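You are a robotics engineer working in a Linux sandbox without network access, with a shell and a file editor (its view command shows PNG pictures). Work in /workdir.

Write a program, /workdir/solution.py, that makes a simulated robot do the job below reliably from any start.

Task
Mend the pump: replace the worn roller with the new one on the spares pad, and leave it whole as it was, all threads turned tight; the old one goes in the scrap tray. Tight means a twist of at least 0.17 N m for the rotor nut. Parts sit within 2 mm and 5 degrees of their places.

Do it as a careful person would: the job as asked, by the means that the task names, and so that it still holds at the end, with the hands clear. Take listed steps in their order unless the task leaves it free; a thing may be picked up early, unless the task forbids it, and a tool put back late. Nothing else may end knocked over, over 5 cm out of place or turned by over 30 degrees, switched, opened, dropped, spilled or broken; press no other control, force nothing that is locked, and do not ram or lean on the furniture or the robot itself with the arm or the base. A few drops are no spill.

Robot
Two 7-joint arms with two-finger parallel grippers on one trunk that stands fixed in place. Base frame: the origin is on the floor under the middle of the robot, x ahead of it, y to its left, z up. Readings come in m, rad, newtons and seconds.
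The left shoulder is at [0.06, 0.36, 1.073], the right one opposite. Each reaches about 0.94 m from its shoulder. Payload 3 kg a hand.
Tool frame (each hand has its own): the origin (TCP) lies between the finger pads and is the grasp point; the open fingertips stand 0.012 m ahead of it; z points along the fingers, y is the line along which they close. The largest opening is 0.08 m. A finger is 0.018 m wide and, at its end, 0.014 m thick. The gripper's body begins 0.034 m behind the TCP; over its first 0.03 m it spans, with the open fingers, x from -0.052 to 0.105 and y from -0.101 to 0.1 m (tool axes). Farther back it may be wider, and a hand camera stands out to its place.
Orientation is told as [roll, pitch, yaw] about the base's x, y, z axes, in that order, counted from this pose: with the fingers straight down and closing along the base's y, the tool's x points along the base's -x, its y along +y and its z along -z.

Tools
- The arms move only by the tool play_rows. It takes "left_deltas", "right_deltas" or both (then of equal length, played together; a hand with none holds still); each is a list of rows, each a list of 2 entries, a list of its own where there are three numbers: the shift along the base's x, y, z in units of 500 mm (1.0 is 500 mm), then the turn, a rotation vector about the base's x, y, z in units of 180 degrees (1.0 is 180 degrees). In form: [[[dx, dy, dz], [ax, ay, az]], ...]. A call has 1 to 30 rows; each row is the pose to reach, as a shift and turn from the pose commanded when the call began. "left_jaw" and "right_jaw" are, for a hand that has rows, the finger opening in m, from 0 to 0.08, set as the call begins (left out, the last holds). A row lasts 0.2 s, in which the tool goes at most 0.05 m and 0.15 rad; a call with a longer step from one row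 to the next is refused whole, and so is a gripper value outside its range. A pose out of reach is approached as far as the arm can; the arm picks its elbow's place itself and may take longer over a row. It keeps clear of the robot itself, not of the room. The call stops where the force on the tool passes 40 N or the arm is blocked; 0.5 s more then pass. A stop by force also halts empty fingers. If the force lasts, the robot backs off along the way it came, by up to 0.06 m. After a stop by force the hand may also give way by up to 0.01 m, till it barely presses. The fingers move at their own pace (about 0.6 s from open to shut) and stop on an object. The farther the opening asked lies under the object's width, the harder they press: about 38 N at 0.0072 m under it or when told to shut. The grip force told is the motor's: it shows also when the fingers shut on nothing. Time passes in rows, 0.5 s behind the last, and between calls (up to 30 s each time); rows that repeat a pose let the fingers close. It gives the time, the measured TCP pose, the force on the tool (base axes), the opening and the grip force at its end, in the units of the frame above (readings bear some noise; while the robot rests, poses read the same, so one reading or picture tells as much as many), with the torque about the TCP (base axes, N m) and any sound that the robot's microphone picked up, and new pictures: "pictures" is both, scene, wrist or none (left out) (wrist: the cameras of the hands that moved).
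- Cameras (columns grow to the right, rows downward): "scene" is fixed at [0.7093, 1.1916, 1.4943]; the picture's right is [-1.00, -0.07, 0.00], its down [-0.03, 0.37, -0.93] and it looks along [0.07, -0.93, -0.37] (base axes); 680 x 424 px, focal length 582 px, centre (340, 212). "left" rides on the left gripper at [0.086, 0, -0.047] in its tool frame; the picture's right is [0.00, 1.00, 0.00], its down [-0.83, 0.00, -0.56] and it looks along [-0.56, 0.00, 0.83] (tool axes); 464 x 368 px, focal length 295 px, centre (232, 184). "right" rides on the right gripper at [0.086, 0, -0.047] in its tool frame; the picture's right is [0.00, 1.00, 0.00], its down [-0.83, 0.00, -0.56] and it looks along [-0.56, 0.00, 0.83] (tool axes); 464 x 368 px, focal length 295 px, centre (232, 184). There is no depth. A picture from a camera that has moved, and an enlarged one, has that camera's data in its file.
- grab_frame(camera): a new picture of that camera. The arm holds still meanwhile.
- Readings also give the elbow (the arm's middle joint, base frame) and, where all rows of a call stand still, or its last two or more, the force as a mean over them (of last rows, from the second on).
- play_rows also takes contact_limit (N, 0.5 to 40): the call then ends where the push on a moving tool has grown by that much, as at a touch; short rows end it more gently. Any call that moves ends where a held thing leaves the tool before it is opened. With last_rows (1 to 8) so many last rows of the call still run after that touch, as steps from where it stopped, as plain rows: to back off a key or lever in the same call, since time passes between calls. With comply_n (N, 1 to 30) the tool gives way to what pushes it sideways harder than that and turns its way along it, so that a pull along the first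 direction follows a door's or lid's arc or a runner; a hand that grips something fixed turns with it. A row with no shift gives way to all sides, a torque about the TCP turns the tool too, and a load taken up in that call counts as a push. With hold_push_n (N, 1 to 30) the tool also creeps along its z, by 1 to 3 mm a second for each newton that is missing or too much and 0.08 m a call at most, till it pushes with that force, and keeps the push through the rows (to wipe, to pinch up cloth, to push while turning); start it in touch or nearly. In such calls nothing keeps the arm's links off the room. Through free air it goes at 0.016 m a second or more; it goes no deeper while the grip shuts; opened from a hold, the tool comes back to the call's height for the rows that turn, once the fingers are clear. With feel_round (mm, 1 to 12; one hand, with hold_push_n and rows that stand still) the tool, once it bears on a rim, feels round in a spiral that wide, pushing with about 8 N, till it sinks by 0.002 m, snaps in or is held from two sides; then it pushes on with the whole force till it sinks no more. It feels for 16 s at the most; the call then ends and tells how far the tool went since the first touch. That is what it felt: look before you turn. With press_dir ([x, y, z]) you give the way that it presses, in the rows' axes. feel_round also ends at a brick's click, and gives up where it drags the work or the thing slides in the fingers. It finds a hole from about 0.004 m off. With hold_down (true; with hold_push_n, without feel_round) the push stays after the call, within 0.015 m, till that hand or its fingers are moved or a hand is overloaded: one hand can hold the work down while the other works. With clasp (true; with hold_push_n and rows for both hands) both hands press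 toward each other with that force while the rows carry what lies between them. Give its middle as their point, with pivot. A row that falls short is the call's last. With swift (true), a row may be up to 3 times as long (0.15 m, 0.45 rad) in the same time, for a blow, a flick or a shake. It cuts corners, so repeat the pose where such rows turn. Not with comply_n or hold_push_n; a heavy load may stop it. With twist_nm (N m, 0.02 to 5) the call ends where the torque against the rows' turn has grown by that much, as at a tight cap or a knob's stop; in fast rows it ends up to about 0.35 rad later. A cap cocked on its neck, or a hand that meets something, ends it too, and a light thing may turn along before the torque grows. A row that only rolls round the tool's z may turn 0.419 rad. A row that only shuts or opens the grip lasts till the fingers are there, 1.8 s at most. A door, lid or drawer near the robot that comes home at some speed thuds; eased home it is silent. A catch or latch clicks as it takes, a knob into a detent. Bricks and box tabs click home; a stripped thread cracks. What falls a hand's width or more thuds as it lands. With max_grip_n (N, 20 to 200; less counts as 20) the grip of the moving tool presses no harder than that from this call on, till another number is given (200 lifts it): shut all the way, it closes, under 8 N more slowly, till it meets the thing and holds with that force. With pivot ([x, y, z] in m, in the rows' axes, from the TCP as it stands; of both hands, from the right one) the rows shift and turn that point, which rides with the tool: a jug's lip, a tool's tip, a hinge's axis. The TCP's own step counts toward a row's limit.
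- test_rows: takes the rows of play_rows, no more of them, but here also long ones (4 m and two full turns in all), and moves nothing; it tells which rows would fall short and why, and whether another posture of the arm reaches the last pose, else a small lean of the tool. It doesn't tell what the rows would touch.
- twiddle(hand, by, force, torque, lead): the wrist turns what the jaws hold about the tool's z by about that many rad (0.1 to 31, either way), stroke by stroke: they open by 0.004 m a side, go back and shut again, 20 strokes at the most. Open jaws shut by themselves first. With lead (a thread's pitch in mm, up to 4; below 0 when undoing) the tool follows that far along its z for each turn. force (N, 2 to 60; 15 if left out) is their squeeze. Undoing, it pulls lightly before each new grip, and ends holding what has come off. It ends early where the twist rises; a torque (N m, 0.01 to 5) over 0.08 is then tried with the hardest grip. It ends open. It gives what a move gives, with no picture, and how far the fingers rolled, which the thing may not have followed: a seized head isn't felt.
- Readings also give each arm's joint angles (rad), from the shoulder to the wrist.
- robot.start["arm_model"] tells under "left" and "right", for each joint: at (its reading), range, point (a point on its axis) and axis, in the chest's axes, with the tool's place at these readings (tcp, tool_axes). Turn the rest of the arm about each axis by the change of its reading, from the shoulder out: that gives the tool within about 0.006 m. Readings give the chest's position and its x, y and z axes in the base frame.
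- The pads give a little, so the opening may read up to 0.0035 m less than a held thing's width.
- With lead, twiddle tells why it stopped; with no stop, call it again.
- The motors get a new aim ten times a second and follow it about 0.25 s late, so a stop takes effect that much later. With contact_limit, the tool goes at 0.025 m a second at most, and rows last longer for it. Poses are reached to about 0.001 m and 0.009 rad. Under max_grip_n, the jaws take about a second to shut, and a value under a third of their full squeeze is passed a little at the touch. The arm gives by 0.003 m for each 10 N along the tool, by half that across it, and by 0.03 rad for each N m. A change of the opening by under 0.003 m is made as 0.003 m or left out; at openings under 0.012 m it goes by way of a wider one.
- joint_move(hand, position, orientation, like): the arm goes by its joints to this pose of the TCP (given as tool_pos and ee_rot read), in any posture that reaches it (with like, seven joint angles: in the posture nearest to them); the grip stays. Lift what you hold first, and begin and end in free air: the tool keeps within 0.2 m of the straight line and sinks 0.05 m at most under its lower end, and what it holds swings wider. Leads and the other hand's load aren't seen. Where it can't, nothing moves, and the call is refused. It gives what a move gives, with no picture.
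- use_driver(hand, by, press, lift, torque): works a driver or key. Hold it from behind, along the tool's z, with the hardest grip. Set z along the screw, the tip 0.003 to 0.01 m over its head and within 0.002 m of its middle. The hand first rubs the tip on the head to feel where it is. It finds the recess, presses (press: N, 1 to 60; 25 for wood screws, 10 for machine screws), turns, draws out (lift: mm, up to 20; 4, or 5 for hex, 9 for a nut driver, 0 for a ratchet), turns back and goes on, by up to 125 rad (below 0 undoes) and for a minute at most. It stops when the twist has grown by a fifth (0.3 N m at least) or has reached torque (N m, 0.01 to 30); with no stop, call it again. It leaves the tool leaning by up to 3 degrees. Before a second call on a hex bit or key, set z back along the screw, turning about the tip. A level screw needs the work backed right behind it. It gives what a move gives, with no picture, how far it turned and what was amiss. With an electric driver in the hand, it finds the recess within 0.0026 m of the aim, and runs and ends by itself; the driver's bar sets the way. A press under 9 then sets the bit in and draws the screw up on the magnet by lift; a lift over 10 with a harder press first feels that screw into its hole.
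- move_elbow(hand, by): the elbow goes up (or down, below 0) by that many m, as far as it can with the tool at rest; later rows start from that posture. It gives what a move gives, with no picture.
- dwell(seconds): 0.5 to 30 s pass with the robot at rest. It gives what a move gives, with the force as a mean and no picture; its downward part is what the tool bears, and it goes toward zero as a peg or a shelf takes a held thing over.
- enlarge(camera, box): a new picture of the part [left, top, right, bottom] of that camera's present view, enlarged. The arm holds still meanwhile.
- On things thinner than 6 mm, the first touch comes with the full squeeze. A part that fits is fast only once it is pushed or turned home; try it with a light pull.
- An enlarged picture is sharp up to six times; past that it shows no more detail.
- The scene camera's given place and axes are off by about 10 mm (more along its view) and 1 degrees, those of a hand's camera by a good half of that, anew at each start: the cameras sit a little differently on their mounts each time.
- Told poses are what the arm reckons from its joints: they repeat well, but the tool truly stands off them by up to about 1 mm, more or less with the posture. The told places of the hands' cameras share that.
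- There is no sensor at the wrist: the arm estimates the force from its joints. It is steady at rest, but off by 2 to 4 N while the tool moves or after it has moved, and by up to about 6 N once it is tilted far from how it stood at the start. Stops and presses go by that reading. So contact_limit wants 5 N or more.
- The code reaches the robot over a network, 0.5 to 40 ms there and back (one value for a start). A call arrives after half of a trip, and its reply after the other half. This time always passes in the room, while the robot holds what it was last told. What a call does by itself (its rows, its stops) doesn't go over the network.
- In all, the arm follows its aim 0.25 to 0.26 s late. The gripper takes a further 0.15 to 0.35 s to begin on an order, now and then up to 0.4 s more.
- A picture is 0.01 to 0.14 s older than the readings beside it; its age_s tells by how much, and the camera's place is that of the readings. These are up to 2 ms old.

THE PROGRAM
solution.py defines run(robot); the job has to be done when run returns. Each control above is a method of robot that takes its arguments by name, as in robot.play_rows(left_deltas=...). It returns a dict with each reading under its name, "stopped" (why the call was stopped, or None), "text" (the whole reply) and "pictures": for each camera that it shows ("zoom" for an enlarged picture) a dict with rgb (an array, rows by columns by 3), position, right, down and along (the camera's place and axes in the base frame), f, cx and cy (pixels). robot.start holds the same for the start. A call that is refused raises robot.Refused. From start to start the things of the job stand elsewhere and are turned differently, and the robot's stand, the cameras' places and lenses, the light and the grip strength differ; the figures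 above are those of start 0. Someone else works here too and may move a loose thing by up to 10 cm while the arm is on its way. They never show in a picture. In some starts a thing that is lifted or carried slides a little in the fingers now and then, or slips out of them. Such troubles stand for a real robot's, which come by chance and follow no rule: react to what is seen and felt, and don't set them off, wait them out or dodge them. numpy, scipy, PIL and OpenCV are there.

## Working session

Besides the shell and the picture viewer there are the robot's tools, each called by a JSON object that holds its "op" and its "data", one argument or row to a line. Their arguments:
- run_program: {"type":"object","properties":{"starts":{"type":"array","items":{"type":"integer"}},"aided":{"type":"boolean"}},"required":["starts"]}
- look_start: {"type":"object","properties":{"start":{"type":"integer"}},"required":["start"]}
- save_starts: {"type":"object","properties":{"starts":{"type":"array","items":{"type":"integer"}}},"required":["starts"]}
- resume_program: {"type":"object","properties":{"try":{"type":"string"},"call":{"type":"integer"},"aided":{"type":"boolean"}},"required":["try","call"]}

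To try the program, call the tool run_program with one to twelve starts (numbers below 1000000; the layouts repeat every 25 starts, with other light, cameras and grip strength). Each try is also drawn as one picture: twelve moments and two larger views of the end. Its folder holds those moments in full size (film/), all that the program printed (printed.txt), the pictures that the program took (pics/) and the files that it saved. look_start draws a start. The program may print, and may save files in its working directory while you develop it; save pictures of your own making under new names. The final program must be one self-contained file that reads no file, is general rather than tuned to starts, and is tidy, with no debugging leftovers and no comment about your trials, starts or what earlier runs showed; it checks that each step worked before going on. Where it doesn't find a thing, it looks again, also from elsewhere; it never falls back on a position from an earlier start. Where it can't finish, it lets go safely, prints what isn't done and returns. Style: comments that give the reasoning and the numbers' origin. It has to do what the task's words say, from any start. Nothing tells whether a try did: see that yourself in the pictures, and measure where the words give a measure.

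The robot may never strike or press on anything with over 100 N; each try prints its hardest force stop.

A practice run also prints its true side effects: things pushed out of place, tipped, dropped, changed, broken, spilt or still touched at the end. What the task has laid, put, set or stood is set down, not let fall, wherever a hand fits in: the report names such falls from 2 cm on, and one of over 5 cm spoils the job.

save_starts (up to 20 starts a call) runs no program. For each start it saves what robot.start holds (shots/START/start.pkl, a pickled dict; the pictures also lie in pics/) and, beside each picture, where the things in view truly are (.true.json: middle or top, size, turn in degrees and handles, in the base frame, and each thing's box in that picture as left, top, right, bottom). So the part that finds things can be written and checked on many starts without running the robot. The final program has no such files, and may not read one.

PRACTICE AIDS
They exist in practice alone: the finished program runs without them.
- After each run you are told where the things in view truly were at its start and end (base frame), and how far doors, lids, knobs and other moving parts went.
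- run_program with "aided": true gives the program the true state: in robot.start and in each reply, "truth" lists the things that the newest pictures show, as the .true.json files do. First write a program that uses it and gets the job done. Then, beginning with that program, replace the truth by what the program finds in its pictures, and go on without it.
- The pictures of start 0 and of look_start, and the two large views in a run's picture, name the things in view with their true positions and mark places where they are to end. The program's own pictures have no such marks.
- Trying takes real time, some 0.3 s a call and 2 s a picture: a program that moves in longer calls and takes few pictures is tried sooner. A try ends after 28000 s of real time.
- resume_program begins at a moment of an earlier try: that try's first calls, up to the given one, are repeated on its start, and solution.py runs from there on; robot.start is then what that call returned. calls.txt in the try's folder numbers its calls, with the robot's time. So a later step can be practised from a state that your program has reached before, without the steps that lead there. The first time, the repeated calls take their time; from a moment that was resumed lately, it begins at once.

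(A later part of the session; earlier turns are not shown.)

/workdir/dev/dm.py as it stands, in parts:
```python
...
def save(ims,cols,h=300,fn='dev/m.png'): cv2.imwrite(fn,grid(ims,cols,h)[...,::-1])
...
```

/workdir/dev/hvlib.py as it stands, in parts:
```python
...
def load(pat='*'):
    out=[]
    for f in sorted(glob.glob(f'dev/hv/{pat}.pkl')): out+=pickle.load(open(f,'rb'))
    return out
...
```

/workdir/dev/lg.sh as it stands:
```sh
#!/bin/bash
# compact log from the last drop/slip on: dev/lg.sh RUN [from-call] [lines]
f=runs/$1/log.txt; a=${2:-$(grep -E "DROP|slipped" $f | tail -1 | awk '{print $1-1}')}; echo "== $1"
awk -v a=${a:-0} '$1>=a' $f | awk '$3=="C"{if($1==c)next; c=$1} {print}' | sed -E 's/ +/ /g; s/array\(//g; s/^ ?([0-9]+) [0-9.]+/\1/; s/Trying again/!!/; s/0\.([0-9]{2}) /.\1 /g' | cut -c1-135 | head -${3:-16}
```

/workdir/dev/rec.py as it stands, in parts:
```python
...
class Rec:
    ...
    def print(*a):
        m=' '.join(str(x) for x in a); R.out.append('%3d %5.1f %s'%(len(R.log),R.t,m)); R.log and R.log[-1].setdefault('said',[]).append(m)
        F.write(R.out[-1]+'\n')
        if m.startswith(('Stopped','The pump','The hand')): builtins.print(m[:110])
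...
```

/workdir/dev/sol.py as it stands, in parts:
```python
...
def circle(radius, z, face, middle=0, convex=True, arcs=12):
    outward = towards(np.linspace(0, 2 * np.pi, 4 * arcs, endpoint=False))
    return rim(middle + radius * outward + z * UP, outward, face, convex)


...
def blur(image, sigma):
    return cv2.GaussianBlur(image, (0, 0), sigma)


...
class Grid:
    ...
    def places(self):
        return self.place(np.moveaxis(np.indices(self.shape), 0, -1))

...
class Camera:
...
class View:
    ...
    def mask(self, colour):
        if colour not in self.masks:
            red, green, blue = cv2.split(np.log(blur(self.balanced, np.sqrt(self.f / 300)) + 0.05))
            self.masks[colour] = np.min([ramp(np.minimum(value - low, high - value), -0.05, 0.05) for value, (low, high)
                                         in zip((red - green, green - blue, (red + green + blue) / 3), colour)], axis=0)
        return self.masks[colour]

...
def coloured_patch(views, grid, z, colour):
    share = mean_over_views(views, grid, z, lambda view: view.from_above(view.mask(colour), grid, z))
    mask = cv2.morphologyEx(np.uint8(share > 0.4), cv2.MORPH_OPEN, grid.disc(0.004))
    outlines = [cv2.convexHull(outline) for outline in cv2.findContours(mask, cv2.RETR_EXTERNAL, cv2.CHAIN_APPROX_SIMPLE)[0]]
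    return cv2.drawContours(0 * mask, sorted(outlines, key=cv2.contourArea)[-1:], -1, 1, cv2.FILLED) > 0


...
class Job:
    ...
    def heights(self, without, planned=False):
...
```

{"op": "run_program", "data": {
  "starts": [155,159,162,163,164,165,166,167,168,169,170,171],
  "aided": true
}}

```text
start 155: the program ran to its end; ended at 614 s after 378 calls; force stops 0; side effects: none; picture: runs/026_start155/film.png
truly, at the start (base frame, m): roller middle [0.767, 0.144, 0.947], turned -90.0 degrees; roller middle [0.767, 0.096, 0.947], turned -90.0 degrees; roller middle [0.673, 0.226, 0.884], turned 121.0 degrees; rotor plate middle [0.746, 0.12, 0.969], turned -90.0 degrees; rotor nut middle [0.753, 0.12, 0.984], turned -90.0 degrees; pump guard middle [0.753, 0.12, 0.972], turned -90.0 degrees; worn roller middle [0.725, 0.12, 0.947], turned -90.0 degrees; scrap top [0.718, -0.08, 0.874], turned -90.0 degrees; scrap tray middle [0.718, -0.08, 0.882], turned -90.0 degrees
truly, at the end (base frame, m): roller middle [0.767, 0.144, 0.947], turned -90.0 degrees; roller middle [0.767, 0.096, 0.947], turned -90.0 degrees; roller middle [0.725, 0.12, 0.947], turned 171.0 degrees; rotor plate middle [0.746, 0.12, 0.969], turned -90.0 degrees; rotor nut middle [0.753, 0.12, 0.984], turned 168.0 degrees; pump guard middle [0.753, 0.12, 0.972], turned -82.0 degrees; worn roller middle [0.713, -0.079, 0.888], turned -90.0 degrees; scrap top [0.718, -0.08, 0.874], turned -90.0 degrees
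truly, parts that move: top lab drawer unit drawer slides from 0 (shut) to 445 (open) mm: 0 at the start, 0 to 0 on the way, 0 at the end; left lab cupboard door turns from 0 (shut) to 108 (open) degrees: 0 at the start, 0 to 0 on the way, 0 at the end; right lab cupboard door turns from 0 (shut) to 108 (open) degrees: 0 at the start, 0 to 0 on the way, 0 at the end
The pump is mended.

start 159: the program ran to its end; ended at 614 s after 366 calls; force stops 0; side effects: none; picture: runs/026_start159/film.png
truly, at the start (base frame, m): roller middle [0.717, 0.094, 0.947], turned -90.0 degrees; roller middle [0.717, 0.046, 0.947], turned -90.0 degrees; roller middle [0.715, 0.347, 0.884], turned -115.0 degrees; rotor plate middle [0.696, 0.07, 0.969], turned -90.0 degrees; rotor nut middle [0.703, 0.07, 0.984], turned -90.0 degrees; pump guard middle [0.703, 0.07, 0.972], turned -90.0 degrees; worn roller middle [0.675, 0.07, 0.947], turned -90.0 degrees; scrap top [0.668, -0.13, 0.874], turned -90.0 degrees; spares pad middle [0.658, 0.25, 0.871], turned -90.0 degrees; peristaltic pump middle [0.695, 0.07, 0.93], turned -90.0 degrees
truly, at the end (base frame, m): roller middle [0.717, 0.094, 0.947], turned -90.0 degrees; roller middle [0.717, 0.046, 0.947], turned -90.0 degrees; roller middle [0.675, 0.07, 0.947], turned 164.0 degrees; rotor plate middle [0.696, 0.07, 0.969], turned -90.0 degrees; rotor nut middle [0.703, 0.07, 0.984], turned 175.0 degrees; pump guard middle [0.703, 0.07, 0.972], turned -90.0 degrees; worn roller middle [0.662, -0.126, 0.888], turned -90.0 degrees; scrap top [0.668, -0.13, 0.874], turned -90.0 degrees
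truly, parts that move: left lab cupboard door turns from 0 (shut) to 108 (open) degrees: 0 at the start, 0 to 0 on the way, 0 at the end; right lab cupboard door turns from 0 (shut) to 108 (open) degrees: 0 at the start, 0 to 0 on the way, 0 at the end
The pump is mended.

start 162: the program ran to its end; ended at 752 s after 431 calls; force stops 0; side effects: none; picture: runs/026_start162/film.png
truly, at the start (base frame, m): roller middle [0.717, -0.056, 0.947], turned -90.0 degrees; roller middle [0.717, -0.104, 0.947], turned -90.0 degrees; roller middle [0.722, 0.083, 0.884], turned -35.0 degrees; rotor plate middle [0.696, -0.08, 0.969], turned -90.0 degrees; rotor nut middle [0.703, -0.08, 0.984], turned -90.0 degrees; pump guard middle [0.703, -0.08, 0.972], turned -90.0 degrees; worn roller middle [0.675, -0.08, 0.947], turned -90.0 degrees; scrap top [0.668, -0.28, 0.874], turned -90.0 degrees; spares pad middle [0.658, 0.1, 0.871], turned -90.0 degrees; scrap tray middle [0.668, -0.28, 0.882], turned -90.0 degrees; peristaltic pump middle [0.695, -0.08, 0.93], turned -90.0 degrees
truly, at the end (base frame, m): roller middle [0.717, -0.056, 0.947], turned -90.0 degrees; roller middle [0.717, -0.104, 0.947], turned -90.0 degrees; roller middle [0.675, -0.08, 0.947], turned 116.0 degrees; rotor plate middle [0.696, -0.08, 0.969], turned -90.0 degrees; rotor nut middle [0.703, -0.08, 0.984], turned 166.0 degrees; pump guard middle [0.703, -0.08, 0.972], turned -90.0 degrees; worn roller middle [0.664, -0.276, 0.888], turned -89.0 degrees; scrap top [0.668, -0.28, 0.874], turned -90.0 degrees; scrap tray middle [0.668, -0.28, 0.882], turned -90.0 degrees
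truly, parts that move: left lab cupboard door turns from 0 (shut) to 108 (open) degrees: 0 at the start, 0 to 0 on the way, 0 at the end; right lab cupboard door turns from 0 (shut) to 108 (open) degrees: 0 at the start, 0 to 0 on the way, 0 at the end
The pump is mended.

start 163: the program ran to its end; ended at 711 s after 414 calls; force stops 0; side effects: none; picture: runs/026_start163/film.png
truly, at the start (base frame, m): roller middle [0.717, -0.056, 0.947], turned -90.0 degrees; roller middle [0.717, -0.104, 0.947], turned -90.0 degrees; roller middle [0.745, 0.088, 0.884], turned -171.0 degrees; rotor plate middle [0.696, -0.08, 0.969], turned -90.0 degrees; rotor nut middle [0.703, -0.08, 0.984], turned -90.0 degrees; pump guard middle [0.703, -0.08, 0.972], turned -90.0 degrees; worn roller middle [0.675, -0.08, 0.947], turned -90.0 degrees; scrap top [0.668, -0.28, 0.874], turned -90.0 degrees; scrap tray middle [0.668, -0.28, 0.882], turned -90.0 degrees; spares pad middle [0.658, 0.1, 0.871], turned -90.0 degrees; peristaltic pump middle [0.695, -0.08, 0.93], turned -90.0 degrees
truly, at the end (base frame, m): roller middle [0.716, -0.056, 0.947], turned -90.0 degrees; roller middle [0.716, -0.104, 0.947], turned -90.0 degrees; roller middle [0.674, -0.08, 0.947], turned 171.0 degrees; rotor plate middle [0.695, -0.08, 0.969], turned -90.0 degrees; rotor nut middle [0.703, -0.08, 0.984], turned 162.0 degrees; pump guard middle [0.703, -0.08, 0.972], turned -91.0 degrees; worn roller middle [0.659, -0.278, 0.888], turned -148.0 degrees; scrap top [0.669, -0.28, 0.874], turned -90.0 degrees; scrap tray middle [0.669, -0.28, 0.882], turned -90.0 degrees
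truly, parts that move: left lab cupboard door turns from 0 (shut) to 108 (open) degrees: 0 at the start, 0 to 0 on the way, 0 at the end; right lab cupboard door turns from 0 (shut) to 108 (open) degrees: 0 at the start, 0 to 0 on the way, 0 at the end
The pump is mended.

start 164: the program ran to its end; ended at 507 s after 315 calls; force stops 0; side effects: none; picture: runs/026_start164/film.png
truly, at the start (base frame, m): roller middle [0.717, 0.144, 0.947], turned -90.0 degrees; roller middle [0.717, 0.096, 0.947], turned -90.0 degrees; roller middle [0.761, 0.404, 0.884], turned -140.0 degrees; rotor plate middle [0.696, 0.12, 0.969], turned -90.0 degrees; rotor nut middle [0.703, 0.12, 0.984], turned -90.0 degrees; pump guard middle [0.703, 0.12, 0.972], turned -90.0 degrees; worn roller middle [0.675, 0.12, 0.947], turned -90.0 degrees; scrap top [0.668, -0.08, 0.874], turned -90.0 degrees; spares pad middle [0.658, 0.3, 0.871], turned -90.0 degrees; scrap tray middle [0.668, -0.08, 0.882], turned -90.0 degrees
truly, at the end (base frame, m): roller middle [0.717, 0.144, 0.947], turned -90.0 degrees; roller middle [0.717, 0.096, 0.947], turned -90.0 degrees; roller middle [0.736, -0.033, 0.884], turned 131.0 degrees; rotor plate middle [0.645, 0.294, 0.881], turned -80.0 degrees; rotor nut middle [0.744, 0.251, 0.877], turned 13.0 degrees; pump guard middle [0.66, 0.488, 0.922], turned -91.0 degrees; worn roller middle [0.655, -0.086, 0.888], turned -90.0 degrees; scrap top [0.665, -0.085, 0.874], turned -90.0 degrees; spares pad middle [0.658, 0.3, 0.871], turned -90.0 degrees
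truly, parts that move: left lab cupboard door turns from 0 (shut) to 108 (open) degrees: 0 at the start, 0 to 0 on the way, 0 at the end; right lab cupboard door turns from 0 (shut) to 108 (open) degrees: 0 at the start, 0 to 0 on the way, 0 at the end
Stopped: the fingers met something at the new roller. Not done: fit the new roller; refit the rotor plate; ref

start 165: the program ran to its end; ended at 588 s after 365 calls; force stops 0; side effects: none; picture: runs/026_start165/film.png
truly, at the start (base frame, m): roller middle [0.717, 0.144, 0.947], turned -90.0 degrees; roller middle [0.717, 0.096, 0.947], turned -90.0 degrees; roller middle [0.613, 0.391, 0.884], turned -53.0 degrees; rotor plate middle [0.696, 0.12, 0.969], turned -90.0 degrees; rotor nut middle [0.703, 0.12, 0.984], turned -90.0 degrees; pump guard middle [0.703, 0.12, 0.972], turned -90.0 degrees; worn roller middle [0.675, 0.12, 0.947], turned -90.0 degrees; scrap top [0.668, -0.08, 0.874], turned -90.0 degrees; scrap tray middle [0.668, -0.08, 0.882], turned -90.0 degrees; peristaltic pump middle [0.695, 0.12, 0.93], turned -90.0 degrees; spares pad middle [0.658, 0.3, 0.871], turned -90.0 degrees
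truly, at the end (base frame, m): roller middle [0.717, 0.144, 0.947], turned -90.0 degrees; roller middle [0.717, 0.096, 0.947], turned -90.0 degrees; roller middle [0.675, 0.12, 0.947], turned -52.0 degrees; rotor plate middle [0.696, 0.12, 0.969], turned -90.0 degrees; rotor nut middle [0.703, 0.12, 0.984], turned 176.0 degrees; pump guard middle [0.703, 0.12, 0.972], turned -90.0 degrees; worn roller middle [0.662, -0.08, 0.888], turned -89.0 degrees; scrap top [0.668, -0.08, 0.874], turned -90.0 degrees; spares pad middle [0.658, 0.3, 0.871], turned -90.0 degrees
truly, parts that move: left lab cupboard door turns from 0 (shut) to 108 (open) degrees: 0 at the start, 0 to 0 on the way, 0 at the end; right lab cupboard door turns from 0 (shut) to 108 (open) degrees: 0 at the start, 0 to 0 on the way, 0 at the end
The pump is mended.

start 166: the program ran to its end; ended at 593 s after 356 calls; force stops 0; side effects: none; picture: runs/026_start166/film.png
truly, at the start (base frame, m): roller middle [0.717, 0.044, 0.947], turned -90.0 degrees; roller middle [0.717, -0.004, 0.947], turned -90.0 degrees; roller middle [0.825, 0.15, 0.884], turned 96.0 degrees; rotor plate middle [0.696, 0.02, 0.969], turned -90.0 degrees; rotor nut middle [0.703, 0.02, 0.984], turned -90.0 degrees; pump guard middle [0.703, 0.02, 0.972], turned -90.0 degrees; worn roller middle [0.675, 0.02, 0.947], turned -90.0 degrees; scrap top [0.668, -0.18, 0.874], turned -90.0 degrees; scrap tray middle [0.668, -0.18, 0.882], turned -90.0 degrees; peristaltic pump middle [0.695, 0.02, 0.93], turned -90.0 degrees
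truly, at the end (base frame, m): roller middle [0.717, 0.044, 0.947], turned -90.0 degrees; roller middle [0.675, 0.02, 0.947], turned 97.0 degrees; rotor plate middle [0.696, 0.02, 0.969], turned -90.0 degrees; rotor nut middle [0.703, 0.02, 0.984], turned 170.0 degrees; pump guard middle [0.703, 0.02, 0.972], turned -90.0 degrees; worn roller middle [0.66, -0.179, 0.888], turned -109.0 degrees; scrap top [0.668, -0.18, 0.874], turned -90.0 degrees
truly, parts that move: left lab cupboard door turns from 0 (shut) to 108 (open) degrees: 0 at the start, 0 to 0 on the way, 0 at the end; right lab cupboard door turns from 0 (shut) to 108 (open) degrees: 0 at the start, 0 to 0 on the way, 0 at the end
The pump is mended.

start 167: the program ran to its end; ended at 682 s after 377 calls; force stops 0; side effects: none; picture: runs/026_start167/film.png
truly, at the start (base frame, m): roller middle [0.717, 0.044, 0.947], turned -90.0 degrees; roller middle [0.717, -0.004, 0.947], turned -90.0 degrees; roller middle [0.737, 0.264, 0.884], turned 170.0 degrees; rotor plate middle [0.696, 0.02, 0.969], turned -90.0 degrees; rotor nut middle [0.703, 0.02, 0.984], turned -90.0 degrees; pump guard middle [0.703, 0.02, 0.972], turned -90.0 degrees; worn roller middle [0.675, 0.02, 0.947], turned -90.0 degrees; scrap top [0.668, -0.18, 0.874], turned -90.0 degrees; scrap tray middle [0.668, -0.18, 0.882], turned -90.0 degrees; spares pad middle [0.658, 0.2, 0.871], turned -90.0 degrees; peristaltic pump middle [0.695, 0.02, 0.93], turned -90.0 degrees
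truly, at the end (base frame, m): roller middle [0.717, 0.044, 0.947], turned -90.0 degrees; roller middle [0.675, 0.019, 0.947], turned 81.0 degrees; rotor plate middle [0.696, 0.02, 0.97], turned -90.0 degrees; rotor nut middle [0.745, 0.149, 0.883], turned 140.0 degrees; pump guard middle [0.658, 0.394, 0.922], turned -90.0 degrees; worn roller middle [0.66, -0.179, 0.888], turned -89.0 degrees; scrap top [0.668, -0.18, 0.874], turned -90.0 degrees
truly, parts that move: left lab cupboard door turns from 0 (shut) to 108 (open) degrees: 0 at the start, 0 to 0 on the way, 0 at the end; right lab cupboard door turns from 0 (shut) to 108 (open) degrees: 0 at the start, 0 to 0 on the way, 0 at the end
Stopped: the rotor nut is no longer where it was. Not done: refit and tighten the rotor nut; refit the guard.

start 168: the program ran to its end; ended at 629 s after 363 calls; force stops 0; side effects: none; picture: runs/026_start168/film.png
truly, at the start (base frame, m): roller middle [0.817, 0.144, 0.947], turned -90.0 degrees; roller middle [0.817, 0.096, 0.947], turned -90.0 degrees; roller middle [0.7, 0.225, 0.884], turned -161.0 degrees; rotor plate middle [0.796, 0.12, 0.969], turned -90.0 degrees; rotor nut middle [0.803, 0.12, 0.984], turned -90.0 degrees; pump guard middle [0.803, 0.12, 0.972], turned -90.0 degrees; worn roller middle [0.775, 0.12, 0.947], turned -90.0 degrees; scrap top [0.768, -0.08, 0.874], turned -90.0 degrees; spares pad middle [0.758, 0.3, 0.871], turned -90.0 degrees
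truly, at the end (base frame, m): roller middle [0.817, 0.144, 0.947], turned -90.0 degrees; roller middle [0.817, 0.096, 0.947], turned -90.0 degrees; roller middle [0.775, 0.12, 0.947], turned -151.0 degrees; rotor plate middle [0.796, 0.12, 0.969], turned -90.0 degrees; rotor nut middle [0.803, 0.12, 0.984], turned 168.0 degrees; pump guard middle [0.803, 0.12, 0.972], turned -91.0 degrees; worn roller middle [0.759, -0.081, 0.888], turned -90.0 degrees; scrap top [0.768, -0.08, 0.874], turned -90.0 degrees
truly, parts that move: left lab cupboard door turns from 0 (shut) to 108 (open) degrees: 0 at the start, 0 to 0 on the way, 0 at the end; right lab cupboard door turns from 0 (shut) to 108 (open) degrees: 0 at the start, 0 to 0 on the way, 0 at the end
The pump is mended.

start 169: the program ran to its end; ended at 607 s after 357 calls; force stops 0; side effects: none; picture: runs/026_start169/film.png
truly, at the start (base frame, m): roller middle [0.767, 0.044, 0.947], turned -90.0 degrees; roller middle [0.767, -0.004, 0.947], turned -90.0 degrees; roller middle [0.651, 0.125, 0.884], turned 158.0 degrees; rotor plate middle [0.746, 0.02, 0.969], turned -90.0 degrees; rotor nut middle [0.753, 0.02, 0.984], turned -90.0 degrees; pump guard middle [0.753, 0.02, 0.972], turned -90.0 degrees; worn roller middle [0.725, 0.02, 0.947], turned -90.0 degrees; scrap top [0.718, -0.18, 0.874], turned -90.0 degrees; scrap tray middle [0.718, -0.18, 0.882], turned -90.0 degrees; peristaltic pump middle [0.745, 0.02, 0.93], turned -90.0 degrees
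truly, at the end (base frame, m): roller middle [0.767, 0.044, 0.947], turned -90.0 degrees; roller middle [0.767, -0.004, 0.947], turned -90.0 degrees; roller middle [0.725, 0.02, 0.947], turned 168.0 degrees; rotor plate middle [0.745, 0.02, 0.969], turned -90.0 degrees; rotor nut middle [0.753, 0.02, 0.984], turned -179.0 degrees; pump guard middle [0.753, 0.02, 0.972], turned -89.0 degrees; worn roller middle [0.717, -0.178, 0.888], turned -90.0 degrees; scrap top [0.718, -0.18, 0.874], turned -90.0 degrees
truly, parts that move: left lab cupboard door turns from 0 (shut) to 108 (open) degrees: 0 at the start, 0 to 0 on the way, 0 at the end; right lab cupboard door turns from 0 (shut) to 108 (open) degrees: 0 at the start, 0 to 0 on the way, 0 at the end
The pump is mended.

start 170: the program ran to its end; ended at 775 s after 447 calls; force stops 0; side effects: none; picture: runs/026_start170/film.png
truly, at the start (base frame, m): roller middle [0.717, 0.094, 0.947], turned -90.0 degrees; roller middle [0.717, 0.046, 0.947], turned -90.0 degrees; roller middle [0.734, 0.206, 0.884], turned -14.0 degrees; rotor plate middle [0.696, 0.07, 0.969], turned -90.0 degrees; rotor nut middle [0.703, 0.07, 0.984], turned -90.0 degrees; pump guard middle [0.703, 0.07, 0.972], turned -90.0 degrees; worn roller middle [0.675, 0.07, 0.947], turned -90.0 degrees; scrap top [0.668, -0.13, 0.874], turned -90.0 degrees; scrap tray middle [0.668, -0.13, 0.882], turned -90.0 degrees; spares pad middle [0.658, 0.25, 0.871], turned -90.0 degrees; peristaltic pump middle [0.695, 0.07, 0.93], turned -90.0 degrees
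truly, at the end (base frame, m): roller middle [0.717, 0.094, 0.947], turned -90.0 degrees; roller middle [0.717, 0.046, 0.947], turned -90.0 degrees; roller middle [0.675, 0.07, 0.947], turned 155.0 degrees; rotor plate middle [0.696, 0.07, 0.969], turned -90.0 degrees; rotor nut middle [0.703, 0.07, 0.984], turned 161.0 degrees; pump guard middle [0.703, 0.07, 0.972], turned -90.0 degrees; worn roller middle [0.658, -0.128, 0.888], turned -89.0 degrees; scrap top [0.668, -0.13, 0.874], turned -90.0 degrees
truly, parts that move: left lab cupboard door turns from 0 (shut) to 108 (open) degrees: 0 at the start, 0 to 0 on the way, 0 at the end; right lab cupboard door turns from 0 (shut) to 108 (open) degrees: 0 at the start, 0 to 0 on the way, 0 at the end
The pump is mended.

start 171: the program ran to its end; ended at 659 s after 389 calls; force stops 0; side effects: none; picture: runs/026_start171/film.png
truly, at the start (base frame, m): roller middle [0.717, 0.094, 0.947], turned -90.0 degrees; roller middle [0.717, 0.046, 0.947], turned -90.0 degrees; roller middle [0.698, 0.314, 0.884], turned -107.0 degrees; rotor plate middle [0.696, 0.07, 0.969], turned -90.0 degrees; rotor nut middle [0.703, 0.07, 0.984], turned -90.0 degrees; pump guard middle [0.703, 0.07, 0.972], turned -90.0 degrees; worn roller middle [0.675, 0.07, 0.947], turned -90.0 degrees; scrap top [0.668, -0.13, 0.874], turned -90.0 degrees; scrap tray middle [0.668, -0.13, 0.882], turned -90.0 degrees; spares pad middle [0.658, 0.25, 0.871], turned -90.0 degrees; peristaltic pump middle [0.695, 0.07, 0.93], turned -90.0 degrees
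truly, at the end (base frame, m): roller middle [0.717, 0.094, 0.947], turned -90.0 degrees; roller middle [0.675, 0.07, 0.947], turned 163.0 degrees; rotor plate middle [0.696, 0.07, 0.969], turned -90.0 degrees; rotor nut middle [0.703, 0.07, 0.984], turned 155.0 degrees; pump guard middle [0.703, 0.07, 0.972], turned -90.0 degrees; worn roller middle [0.667, -0.129, 0.888], turned -90.0 degrees; scrap top [0.668, -0.13, 0.874], turned -90.0 degrees
truly, parts that move: left lab cupboard door turns from 0 (shut) to 108 (open) degrees: 0 at the start, 0 to 0 on the way, 0 at the end; right lab cupboard door turns from 0 (shut) to 108 (open) degrees: 0 at the start, 0 to 0 on the way, 0 at the end
The pump is mended.
```

```bash
cd /workdir; grep -h rss runs/026_*/log.txt | tr '\n' ' '; echo; grep -E "Trying" runs/026_*/log.txt | sed -E 's/runs.026_start//; s/.log.txt//; s/Trying again: the//; s/ +/ /g' | cut -c1-80; dev/lg.sh 026_start164 160 45
```

```text
999 rss 414 MB 999 rss 407 MB 999 rss 418 MB 999 rss 414 MB 999 rss 381 MB 999 rss 407 MB 999 rss 409 MB 999 rss 411 MB 999 rss 413 MB 999 rss 413 MB 999 rss 439 MB 999 rss 483 MB 
155: 48 79.0 guard slipped out of the fingers.
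159:178 290.3 new roller has to be set down and taken squarely.
162:171 287.0 new roller is no longer where it was.
162:204 345.3 new roller has to be set down and taken squarely.
162:234 410.7 new roller stopped 32 mm short of its seat.
163:142 245.9 worn roller slipped out of the fingers.
163:212 358.5 new roller has to be set down and taken squarely.
164: 54 76.2 guard slipped out of the fingers.
164: 75 105.9 guard slipped out of the fingers.
164:225 352.8 new roller has to be set down and taken squarely.
164:228 366.1 new roller did not come to rest where it should.
164:245 399.6 fingers met something at the new roller.
164:259 419.6 fingers met something at the new roller.
164:271 439.7 fingers met something at the new roller.
164:285 460.0 fingers met something at the new roller.
164:299 480.2 fingers met something at the new roller.
164:313 500.7 fingers met something at the new roller.
167:241 411.2 rotor nut slipped out of the fingers.
167:280 487.9 rotor nut has to be set down and taken squarely.
167:300 529.2 rotor nut has to be set down and taken squarely.
167:320 569.2 rotor nut has to be set down and taken squarely.
167:334 600.4 rotor nut is no longer where it was.
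167:344 619.7 rotor nut is no longer where it was.
167:354 639.4 rotor nut is no longer where it was.
167:375 676.4 rotor nut is no longer where it was.
170:175 289.2 new roller slipped out of the fingers.
170:253 439.9 new roller has to be set down and taken squarely.
171:201 339.1 rotor plate is no longer where it was.
171:227 385.6 rotor plate has to be set down and taken squarely.
== 026_start164
166 M rotor plate [0.7026 0.1197 0.9614] d[0.1 0.4] yaw 0.001 q0.76
169 M rotor plate [0.7023 0.1195 0.9614] d[-0.3 -0.1] yaw -0.006 q0.70
176 P rotor plate [0.652 0.294 0.892] [10. 0. 0.] cost .19 0.19
176 P rotor plate [0.652 0.294 0.892] [10. 0. 0.] cost .00 0.00
187 M rotor [0.7025 0.1197 0.9334] d[-0.1 0.1] yaw 0.001 q0.83
189 W [ 0.6 -0. -0. ]
192 M worn roller [0.6748 0.1195 0.9334] d[ 0.3 -0.2] yaw 0.001 q0.77
197 P worn roller [ 0.659 -0.082 0.901] [0. 0. 0.] cost .00 0.10
210 E worn roller 95:28 ([ 0.6585, -0.0821, 0.8884]), [0., 0., 1.]))
210 true [0.659, -0.082, 0.888] tilt 0 yaw -90.0 ok
212 M rotor [0.7024 0.1201 0.9334] d[-0. 0.4] yaw -0.003 q0.91
216 E new roller 90:24 ([0.7612, 0.4031, 0.8844]), [0., 0., 1.]))
216 true [0.761, 0.404, 0.884] tilt 0 yaw -140.0 ok
216 P new roller [0.764 0.401 0.896] [-30. 30. 0.] cost 1.12 1.12
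219 M new roller [0.761 0.4035 0.8704] d[-0.3 0.4] yaw 0.000 q0.89
225 !!: the new roller has to be set down and taken squarely.
225 P new roller [ 0.736 -0.033 0.897] [-40. 0. 0.] cost .17 0.17
225 P new roller [ 0.734 -0.036 0.896] [-120. 30. 0.] cost .04 0.04
228 !!: the new roller did not come to rest where it should.
229 P new roller [ 0.736 -0.033 0.897] [-40. 0. 0.] cost .17 0.17
229 P new roller [ 0.734 -0.036 0.896] [-120. 30. 0.] cost .04 0.04
236 M rotor [0.7023 0.1198 0.9334] d[-0.2 -0.3] yaw 0.002 q0.87
240 E new roller 89:23 ([ 0.7352, -0.0334, 0.8844]), [0., 0., 1.]))
240 true [0.736, -0.033, 0.884] tilt 0 yaw 131.0 ok
240 P new roller [ 0.735 -0.033 0.897] [-40. 0. 0.] cost .29 0.29
243 M new roller [ 0.7353 -0.0334 0.8704] d[0.2 0. ] yaw -1.571 q0.92
245 !!: the fingers met something at the new roller.
248 M rotor [0.7026 0.1203 0.9334] d[0.3 0.4] yaw -0.002 q0.85
252 E new roller 90:24 ([ 0.7352, -0.0333, 0.8844]), [0., 0., 1.]))
252 true [0.736, -0.033, 0.884] tilt 0 yaw 131.0 ok
252 P new roller [ 0.735 -0.033 0.897] [-40. 0. 0.] cost .29 0.29
255 M new roller [ 0.735 -0.0334 0.8704] d[-0.2 -0.1] yaw -1.571 q0.86
259 !!: the fingers met something at the new roller.
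262 M rotor [0.7024 0.1197 0.9334] d[-0.2 -0.5] yaw -0.000 q0.89
266 E new roller 89:24 ([ 0.7352, -0.0336, 0.8844]), [0., 0., 1.]))
266 true [0.736, -0.033, 0.884] tilt 0 yaw 131.0 ok
266 P new roller [ 0.735 -0.034 0.897] [-40. 0. 0.] cost .29 0.29
269 M new roller [ 0.7351 -0.0333 0.8704] d[-0.1 0.3] yaw -1.571 q0.95
271 !!: the fingers met something at the new roller.
274 M rotor [0.7026 0.1196 0.9334] d[ 0.2 -0.1] yaw 0.002 q0.90
278 E new roller 88:23 ([ 0.7353, -0.0334, 0.8844]), [0., 0., 1.]))
278 true [0.736, -0.033, 0.884] tilt 0 yaw 131.0 ok
278 P new roller [ 0.735 -0.033 0.897] [-40. 0. 0.] cost .29 0.29
281 M new roller [ 0.7351 -0.0333 0.8704] d[-0.2 0.1] yaw -1.571 q0.84
285 !!: the fingers met something at the new roller.
```

```bash
cd /workdir; dev/lg.sh 026_start167 200 45
```

```text
== 026_start167
203 E rotor plate 85:71/76:56 ([0.7503, 0.1492, 0.8784]), [0., 0., 1.]))
203 true [0.751, 0.157, 0.878] tilt 0 yaw 179.0 ok
203 P rotor plate [.75 0.149 0.889] [-90. 0. 0.] cost .31 0.31
206 M rotor plate [0.7508 0.1496 0.8704] d[0.4 0.3] yaw -1.584 q0.85
213 H -0.1 [-1.5 -0.3 1.4] q0.56
219 L rotor plate 0.0 0.0
225 G rotor plate 0.9777 None
229 M rotor plate [0.7017 0.0188 0.9614] d[-0.5 -0.3] yaw 0.000 q0.73
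233 E rotor nut 94:26/57:18 ([0.6582, 0.1921, 0.8804]), [0., 0., 1.]))
233 true [0.658, 0.193, 0.88] tilt 0 yaw 118.0 ok
233 P rotor nut [0.658 0.192 0.887] [10. 0. 0.] cost .28 0.28
236 M rotor nut [0.6582 0.1921 0.8734] d[0. 0.] yaw -1.242 q0.96
241 !!: the rotor nut slipped out of the fingers.
249 C rotor nut [0.701 0.202 .87 ] 0.57
253 E rotor nut 49:18/50:24 82:21/90:29 ([0.7031, 0.2012, 0.8786]), [-0.18, 0.01, -0.98]))
253 true [0.703, 0.202, 0.879] tilt 170 yaw 98.0 ok
253 P rotor nut [0.698 0.202 .89 ] [ -8. -25. -1.] cost 3.32 3.42
256 M rotor nut [0.7056 0.2008 0.8855] d[ 1.3 -0.3] yaw -2.044 q0.58
262 P rotor nut [0.742 .15 0.884] [-90. 0. 0.] cost .17 0.17
262 P rotor nut [0.742 .16 0.891] [90. 50. 0.] cost 1.62 1.62
269 M rotor plate [0.7018 0.0186 0.9614] d[ 0.1 -0.2] yaw 0.005 q0.70
273 E rotor nut 33:14/25:17 40:14/29:18 37:16/32:14 35:18/22:13 50:16/55:21 45:16/63:19 ([0.7409, 0.1493, 0.8774]), [-0.05, -0.99, 0.13
273 true [0.742, 0.152, 0.882] tilt 90 yaw -179.0 ok
273 P rotor nut [.74 0.149 0.886] [-93. 3. 3.] cost 2.08 2.08
276 M rotor nut [0.7414 0.1523 0.8765] d[ 0.1 -3.9] yaw -1.739 q0.56
280 !!: the rotor nut has to be set down and taken squarely.
280 P rotor nut [0.742 .15 0.884] [-90. 0. 0.] cost .17 0.17
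280 P rotor nut [0.742 .15 0.892] [-120. 5. 0.] cost 1.48 1.48
287 M rotor plate [0.7015 0.0185 0.9614] d[-0.3 -0.1] yaw 0.003 q0.73
291 E rotor nut 29:13/28:17 67:18/74:22 21:16/38:14 31:18/30:15 74:18/72:23 42:17/29:16 ([0.7449, 0.1567, 0.8819]), [-0.44, -0.89, -0.0
291 true [0.744, 0.157, 0.882] tilt 90 yaw 151.0 ok
291 P rotor nut [0.743 0.156 .89 ] [-116. 10. 6.] cost 2.17 2.17
294 M rotor nut [0.7471 0.1631 0.8825] d[-0.9 0.2] yaw -2.084 q0.60
300 !!: the rotor nut has to be set down and taken squarely.
300 P rotor nut [0.742 .15 0.884] [-90. 0. 0.] cost .17 0.17
300 P rotor nut [0.742 .15 0.892] [-120. 5. 0.] cost 1.39 1.39
307 M rotor plate [0.7018 0.0186 0.9614] d[0.3 0. ] yaw 0.001 q0.75
311 E rotor nut 40:14/33:18 43:17/35:18 29:18/28:15 76:19/65:22 71:19/61:22 74:19/66:21 ([0.7439, 0.149 , 0.8833]), [-0.5 , -0.86, -0.0
311 true [0.744, 0.15, 0.883] tilt 90 yaw 148.0 ok
311 P rotor nut [0.744 0.149 .89 ] [-120. 4. 0.] cost 2.19 2.19
314 M rotor nut [0.7473 0.155 0.8838] d[-0.1 0. ] yaw -2.068 q0.63
320 !!: the rotor nut has to be set down and taken squarely.
320 P rotor nut [0.742 .15 0.884] [-90. 0. 0.] cost .17 0.17
320 P rotor nut [0.742 .15 .89 ] [-130. 0. 0.] cost 1.35 1.35
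327 M rotor plate [0.7017 0.0187 0.9614] d[-0.2 0.1] yaw 0.002 q0.70
```

```bash
cd /workdir; dev/lg.sh 026_start167 331 12; dev/lg.sh 026_start162 165 32 | grep -v " true "; cat dev/replay.py; cat dev/t_room.py | head -30
```

```text
== 026_start167
331 E rotor nut 34:13/35:19 40:17/38:19 23:17/27:16 57:17/56:20 54:18/60:20 37:14/19:17 ([0.7455, 0.1484, 0.8815]), [-0.61, -0.78, -0.1
331 true [0.745, 0.149, 0.883] tilt 90 yaw 140.0 ok
331 P rotor nut [0.745 0.149 0.888] [-129. 3. 8.] cost 2.28 2.28
334 M rotor nut [0.7485 0.1528 0.8825] d[-1.2 -1.1] yaw -2.332 q0.44
334 !!: the rotor nut is no longer where it was.
337 M rotor plate [0.7015 0.0185 0.9614] d[-0.2 -0.2] yaw 0.002 q0.70
341 E rotor nut 23:14/32:19 35:17/30:20 27:19/27:16 68:18/63:21 59:18/67:21 28:16/45:19 ([0.7457, 0.1482, 0.8823]), [-0.59, -0.79, -0.1
341 true [0.745, 0.149, 0.883] tilt 90 yaw 140.0 ok
341 P rotor nut [0.745 0.148 0.889] [-127. 3. 7.] cost 2.28 2.28
344 M rotor nut [0.7495 0.1538 0.8832] d[-0.4 0. ] yaw -2.194 q0.33
344 !!: the rotor nut is no longer where it was.
347 M rotor plate [0.7018 0.0187 0.9614] d[0.4 0.2] yaw 0.010 q0.72
== 026_start162
168 E new roller 88:27 ([0.7216, 0.0834, 0.8837]), [0., 0., 1.]))
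168 P new roller [0.722 0.083 0.897] [40. 0. 0.] cost .29 0.29
171 M new roller [0.723 0.0793 0.8697] d[ 1.5 -4.1] yaw 0.000 q0.30
171 !!: the new roller is no longer where it was.
174 M rotor [ 0.7034 -0.0792 0.9327] d[ 0.3 -0.1] yaw 0.003 q0.92
178 E new roller 46:6 44:11 44:13 47:13 50:11 54:12 False
185 C new roller [ 0.724 -0.064 .92 ] 0.46
189 E new roller 72:27 76:28 20:14 30:13 32:16 33:16 ([ 0.7174, -0.0549, 0.9471]), [0., 0., 1.]))
195 E new roller 93:26 ([0.7732, 0.0645, 0.8837]), [0., 0., 1.]))
195 P new roller [0.773 0.064 0.897] [-150. 0. 0.] cost .33 0.33
198 M new roller [0.7739 0.0646 0.8697] d[0.7 0.1] yaw 0.000 q0.85
204 !!: the new roller has to be set down and taken squarely.
204 P new roller [0.641 0.027 0.897] [-70. 0. 0.] cost .15 0.15
204 P new roller [0.641 0.027 0.897] [-70. 0. 0.] cost .02 0.02
213 M rotor [ 0.7033 -0.0788 0.9327] d[-0.1 0.3] yaw 0.003 q0.92
218 E new roller 86:25 ([0.6418, 0.0268, 0.8837]), [0., 0., 1.]))
218 P new roller [0.642 0.027 0.897] [-60. 0. 0.] cost .30 0.40
222 M new roller [0.6419 0.0271 0.8697] d[0.1 0.2] yaw 1.396 q0.78
234 L new roller 33.0 32.2
234 !!: the new roller stopped 32 mm short of its seat.
235 P new roller [ 0.641 -0.191 0.897] [80. 0. 0.] cost .16 0.16
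235 P new roller [ 0.641 -0.191 0.897] [80. 0. 0.] cost .03 0.03
243 M rotor [ 0.7031 -0.0793 0.9327] d[-0.2 -0.5] yaw 0.001 q0.90
247 E new roller 84:25 ([ 0.6425, -0.1904, 0.8837]), [0., 0., 1.]))
247 P new roller [ 0.642 -.19 0.897] [70. 0. 0.] cost .30 0.40
250 M new roller [ 0.6424 -0.1902 0.8697] d[-0. 0.2] yaw -2.443 q0.77
"""replay a recorded run into the current sol.py up to call n; returns the job"""
import sys,pickle,numpy as np; sys.path.insert(0,'/workdir/dev')
import sol
class End(BaseException): pass
def replay(run,n=None,quiet=True):
    D=pickle.load(open(f'/workdir/runs/{run}/data.pkl','rb')); L=D['log'][:n]
    class R:
        start=D['start']; i=0
        class Refused(Exception): pass
        def __getattr__(s,name):
            def f(**k):
                if s.i>=len(L): raise End()
                l=L[s.i]; s.i+=1; assert l['call']==name,(s.i,l['call'],name); return l['rep']
            return f
    r=R()
    if quiet: sol.print=lambda *a:None
    try: sol.run(r)
    except End: pass
    J=r.job; J.robot=None
    for h in J.hands: h.robot=None
    sol.print=print
    return J
if __name__=='__main__':
    for a in sys.argv[1:]:
        run,n=a.split(':'); J=replay(run,int(n)); J.first_views=None; pickle.dump(J,open(f'/tmp/J_{run}.pk','wb'))
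import sys,pickle,numpy as np,cv2; sys.path.insert(0,'dev'); import sol,dm
ims=[]
for run in sys.argv[1:]:
    J=pickle.load(open(f'/tmp/J_{run}.pk','rb')); p=J.stray; H=J.heights(p); g=J.grid
    im=cv2.applyColorMap(np.uint8(np.clip(H/0.15,0,1)*255),cv2.COLORMAP_JET)[...,::-1].copy()
    c=np.rint((p.middle[:2]-g.corner)/g.cell).astype(int); cv2.circle(im,(int(c[1]),int(c[0])),int(p.radius/g.cell),(255,255,255),1)
    im=np.pad(im,((160,160),(160,160),(0,0)))[c[0]:c[0]+320,c[1]:c[1]+320]; ims.append(im[::-1,::-1])
    print(run,p.name,J.hand.name,'spare',[round(float(h.spare_reach(p.place+sol.UP*p.grip_height)),3) for h in J.hands])
dm.save(ims,4,320)
```

```bash
cd /workdir; python3 dev/replay.py 026_start164:243; cat > /tmp/t.py <<'E'
import sys,pickle,numpy as np,cv2; sys.path.insert(0,'dev'); import sol,dm
J=pickle.load(open('/tmp/J_026_start164.pk','rb')); p=J.new; H=J.heights(p); g=J.grid
im=cv2.applyColorMap(np.uint8(np.clip(H/0.15,0,1)*255),cv2.COLORMAP_JET)[...,::-1].copy()
for m in (p.middle,(0.761,0.404)):
    c=np.rint((np.array(m[:2])-g.corner)/g.cell).astype(int); cv2.circle(im,(int(c[1]),int(c[0])),int(p.radius/g.cell),(255,255,255),1)
print(J.places[J.tray].min(0),J.places[J.tray].max(0))
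L=pickle.load(open('runs/026_start164/data.pkl','rb'))['log']
for i in (226,227,243,244):
    r=L[i]['rep']; print(i,L[i]['call'],r['stopped'],r['left_tool_pos'],r['left_wrist_force'],r['left_torque'])
print([t for t in L[202]['rep']['truth']+L[200]['rep']['truth']+L[203]['rep']['truth'] if 'scrap' in t['name']][-1:])
Z=[l for l in L[236:244] if l['call']=='grab_frame' or l['call']=='enlarge']
dm.save([im[::-1,::-1][60:400],Z[-1]['rep']['pictures']['zoom']['rgb']],2,340)
E
python3 /tmp/t.py
```

```text
[ 0.6192 -0.1316] [ 0.6972 -0.0272]
226 play_rows None [0.734, -0.0359, 0.9146] [-1.1, 0.4, -1.4] [0.22, -0.19, -0.07]
227 play_rows stopped in row 8 (left hand): the force on the tool changed by as much as was asked; the commanded pose now lies on the row's line, as far along as the tool got [0.7336, -0.0363, 0.9099] [0.4, 0.1, 0.2] [0.18, -0.05, 0.07]
243 play_rows None [0.7351, -0.0337, 0.9205] [-1.6, -1.2, 0.1] [0.24, -0.28, 0.08]
244 play_rows stopped in row 16 (left hand): the force on the tool changed by as much as was asked; the commanded pose now lies on the row's line, as far along as the tool got [0.7357, -0.034, 0.9071] [-0.8, -1.5, 1.9] [0.18, -0.16, 0.04]
[{'name': 'scrap tray', 'centre': [0.668, -0.08, 0.882], 'size': [0.11, 0.09, 0.025], 'yaw': -90.0, 'tilt': 0, 'foot_top_z': [0.87, 0.895]}]
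```

View /workdir/dev/m.png

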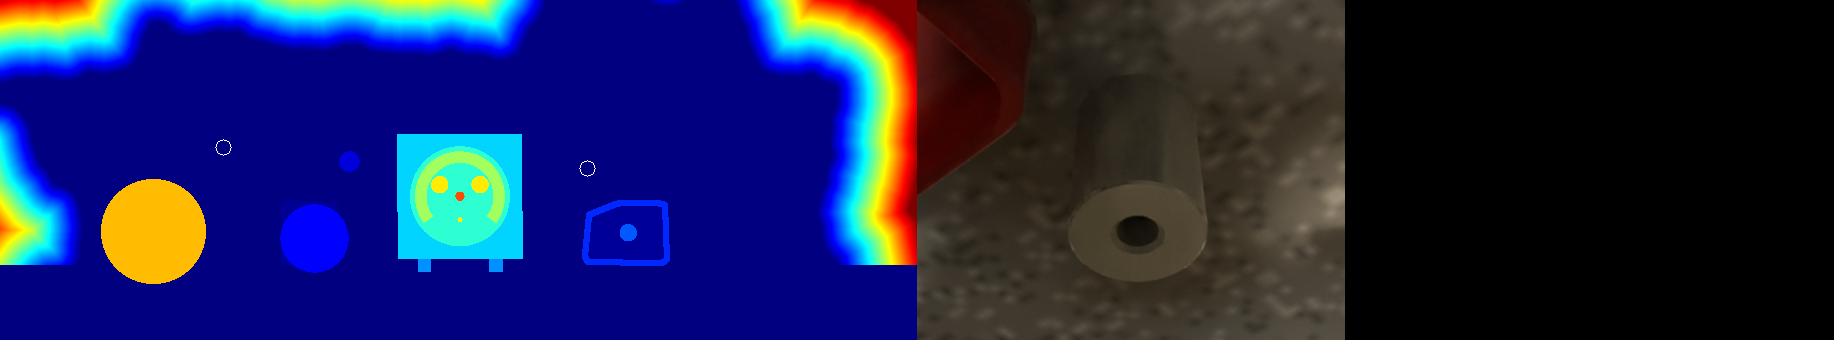

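```bash
cd /workdir; cat > dev/t_tray.py <<'E'
import sys,pickle,glob,numpy as np; sys.path.insert(0,'dev')
import sol
for r in sorted(glob.glob('runs/02[56]_*/data.pkl')):
    D=pickle.load(open(r,'rb')); L=D['log']
    G=[l for l in L if l['call']=='grab_frame' and 'worn' in l['tag']][:2]
    T=[t for l in G for t in l['rep']['truth'] if t['name']=='scrap tray'][0]; V=[]
    for l in G:
        c=sol.Camera(); c.mount=l['mount']; c.white=l['white']; V.append(sol.View(list(l['rep']['pictures'].values())[0],c))
    g=sol.Grid((0.75,0),(0.56,1.1),0.0012); P=g.places(); o=[]
    for lo in (0.72,0.55,0.4):
        m=sol.coloured_patch(V,g,0.885,((lo,9),(-0.25,0.25),(-9,9))); p=P[m]-T['centre'][:2]
        o.append('%3d %3d %3d %3d'%tuple(np.r_[p.min(0),p.max(0)][[0,2,1,3]]*1000))
    print(r[-12:-9],' | '.join(o))
E
python3 dev/t_tray.py
```

```text
150 -46  36 -48  53 | -47  37 -48  53 | -47  37 -48  54
151 -46  31 -54  51 | -48  35 -54  51 | -48  35 -54  51
152 -48  34 -52  55 | -48  35 -52  55 | -49  35 -53  56
153 -45  35 -46  51 | -45  43 -47  54 | -45  43 -47  55
154 -47  30 -52  54 | -48  36 -52  55 | -48  36 -53  55
156 -44  35 -47  48 | -45  35 -47  53 | -45  35 -47  53
157 -48  29 -52  51 | -48  35 -52  54 | -49  35 -52  54
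158 -48  29 -52  50 | -48  34 -52  51 | -49  34 -52  51
159 -48  40 -52  55 | -49  40 -52  55 | -49  40 -52  55
160 -48  32 -53  52 | -48  37 -53  54 | -49  37 -53  54
161 -47  30 -52  49 | -47  35 -52  49 | -47  35 -52  50
155 -44  36 -48  54 | -44  37 -48  55 | -45  37 -48  55
159 -48  37 -51  53 | -49  39 -52  55 | -49  39 -52  56
162 -48  35 -50  57 | -48  35 -50  57 | -48  35 -50  58
163 -48  31 -51  52 | -48  37 -51  55 | -49  37 -51  55
164 -48  35 -51  53 | -48  35 -52  53 | -49  35 -52  54
165 -46  35 -51  53 | -46  38 -51  53 | -48  38 -52  54
166 -48  35 -53  53 | -48  35 -53  53 | -49  35 -53  54
167 -48  29 -53  55 | -49  35 -53  57 | -49  35 -54  57
168 -49  33 -53  51 | -49  34 -53  53 | -50  34 -53  54
169 -48  35 -49  55 | -48  35 -49  57 | -48  35 -49  57
170 -48  28 -46  53 | -49  35 -46  55 | -49  35 -46  56
171 -46  46 -49  53 | -48  46 -49  53 | -48  46 -49  55
```

```bash
cd /workdir; cat > /tmp/t.py <<'E'
import sys,pickle,glob,numpy as np; sys.path.insert(0,'dev')
import sol,dm
ims=[]
for r in ('026_start164','026_start170'):
    L=pickle.load(open('runs/%s/data.pkl'%r,'rb'))['log']
    l=[l for l in L if l['call']=='grab_frame' and 'worn' in l['tag']][0]
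    c=sol.Camera(); c.mount=l['mount']; c.white=l['white']; p=list(l['rep']['pictures'].values())[0]; v=sol.View(p,c)
    ims+=[p['rgb'][90:270,130:330],np.uint8(v.mask(((0.5,9),(-0.25,0.25),(-9,9)))[90:270,130:330,None].repeat(3,2)*255)]
dm.save(ims,4,240)
E
python3 /tmp/t.py
```

```text
(no output)
```

View /workdir/dev/m.png

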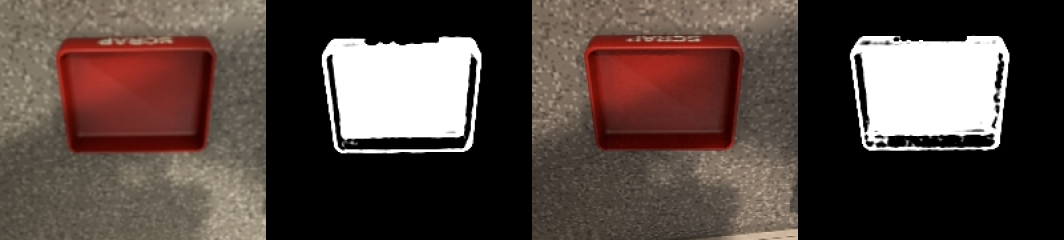

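```bash
cd /workdir; cat > /tmp/t.py <<'E'
import sys,pickle,glob,numpy as np,cv2; sys.path.insert(0,'dev')
import sol,dm
for r in ('026_start164','026_start170','026_start167','025_start151'):
    L=pickle.load(open('runs/%s/data.pkl'%r,'rb'))['log']
    l=[l for l in L if l['call']=='grab_frame' and 'worn' in l['tag']][0]
    c=sol.Camera(); c.mount=l['mount']; c.white=l['white']; p=list(l['rep']['pictures'].values())[0]; v=sol.View(p,c)
    R,G,B=cv2.split(np.log(sol.blur(v.balanced,1)+0.05)); m=R-G>0.72
    print(np.round(np.percentile((G-B)[m],[0.1,1,10,50,90,99,99.9]),2),np.round(np.percentile((R-G)[m&(abs(G-B)>0.25)],[1,10,50,90]),2))
E
python3 /tmp/t.py
```

```text
[-0.08 -0.08 -0.06  0.01  0.35  0.51  0.56] [1.47 1.55 1.87 1.98]
[-0.05 -0.04 -0.02  0.05  0.32  0.49  0.6 ] [1.33 1.52 1.83 1.98]
[-0.1  -0.08 -0.04  0.02  0.35  0.59  0.75] [1.38 1.51 1.67 2.04]
[-0.21 -0.09 -0.07 -0.01  0.32  0.47  0.52] [1.48 1.56 1.75 2.05]
```

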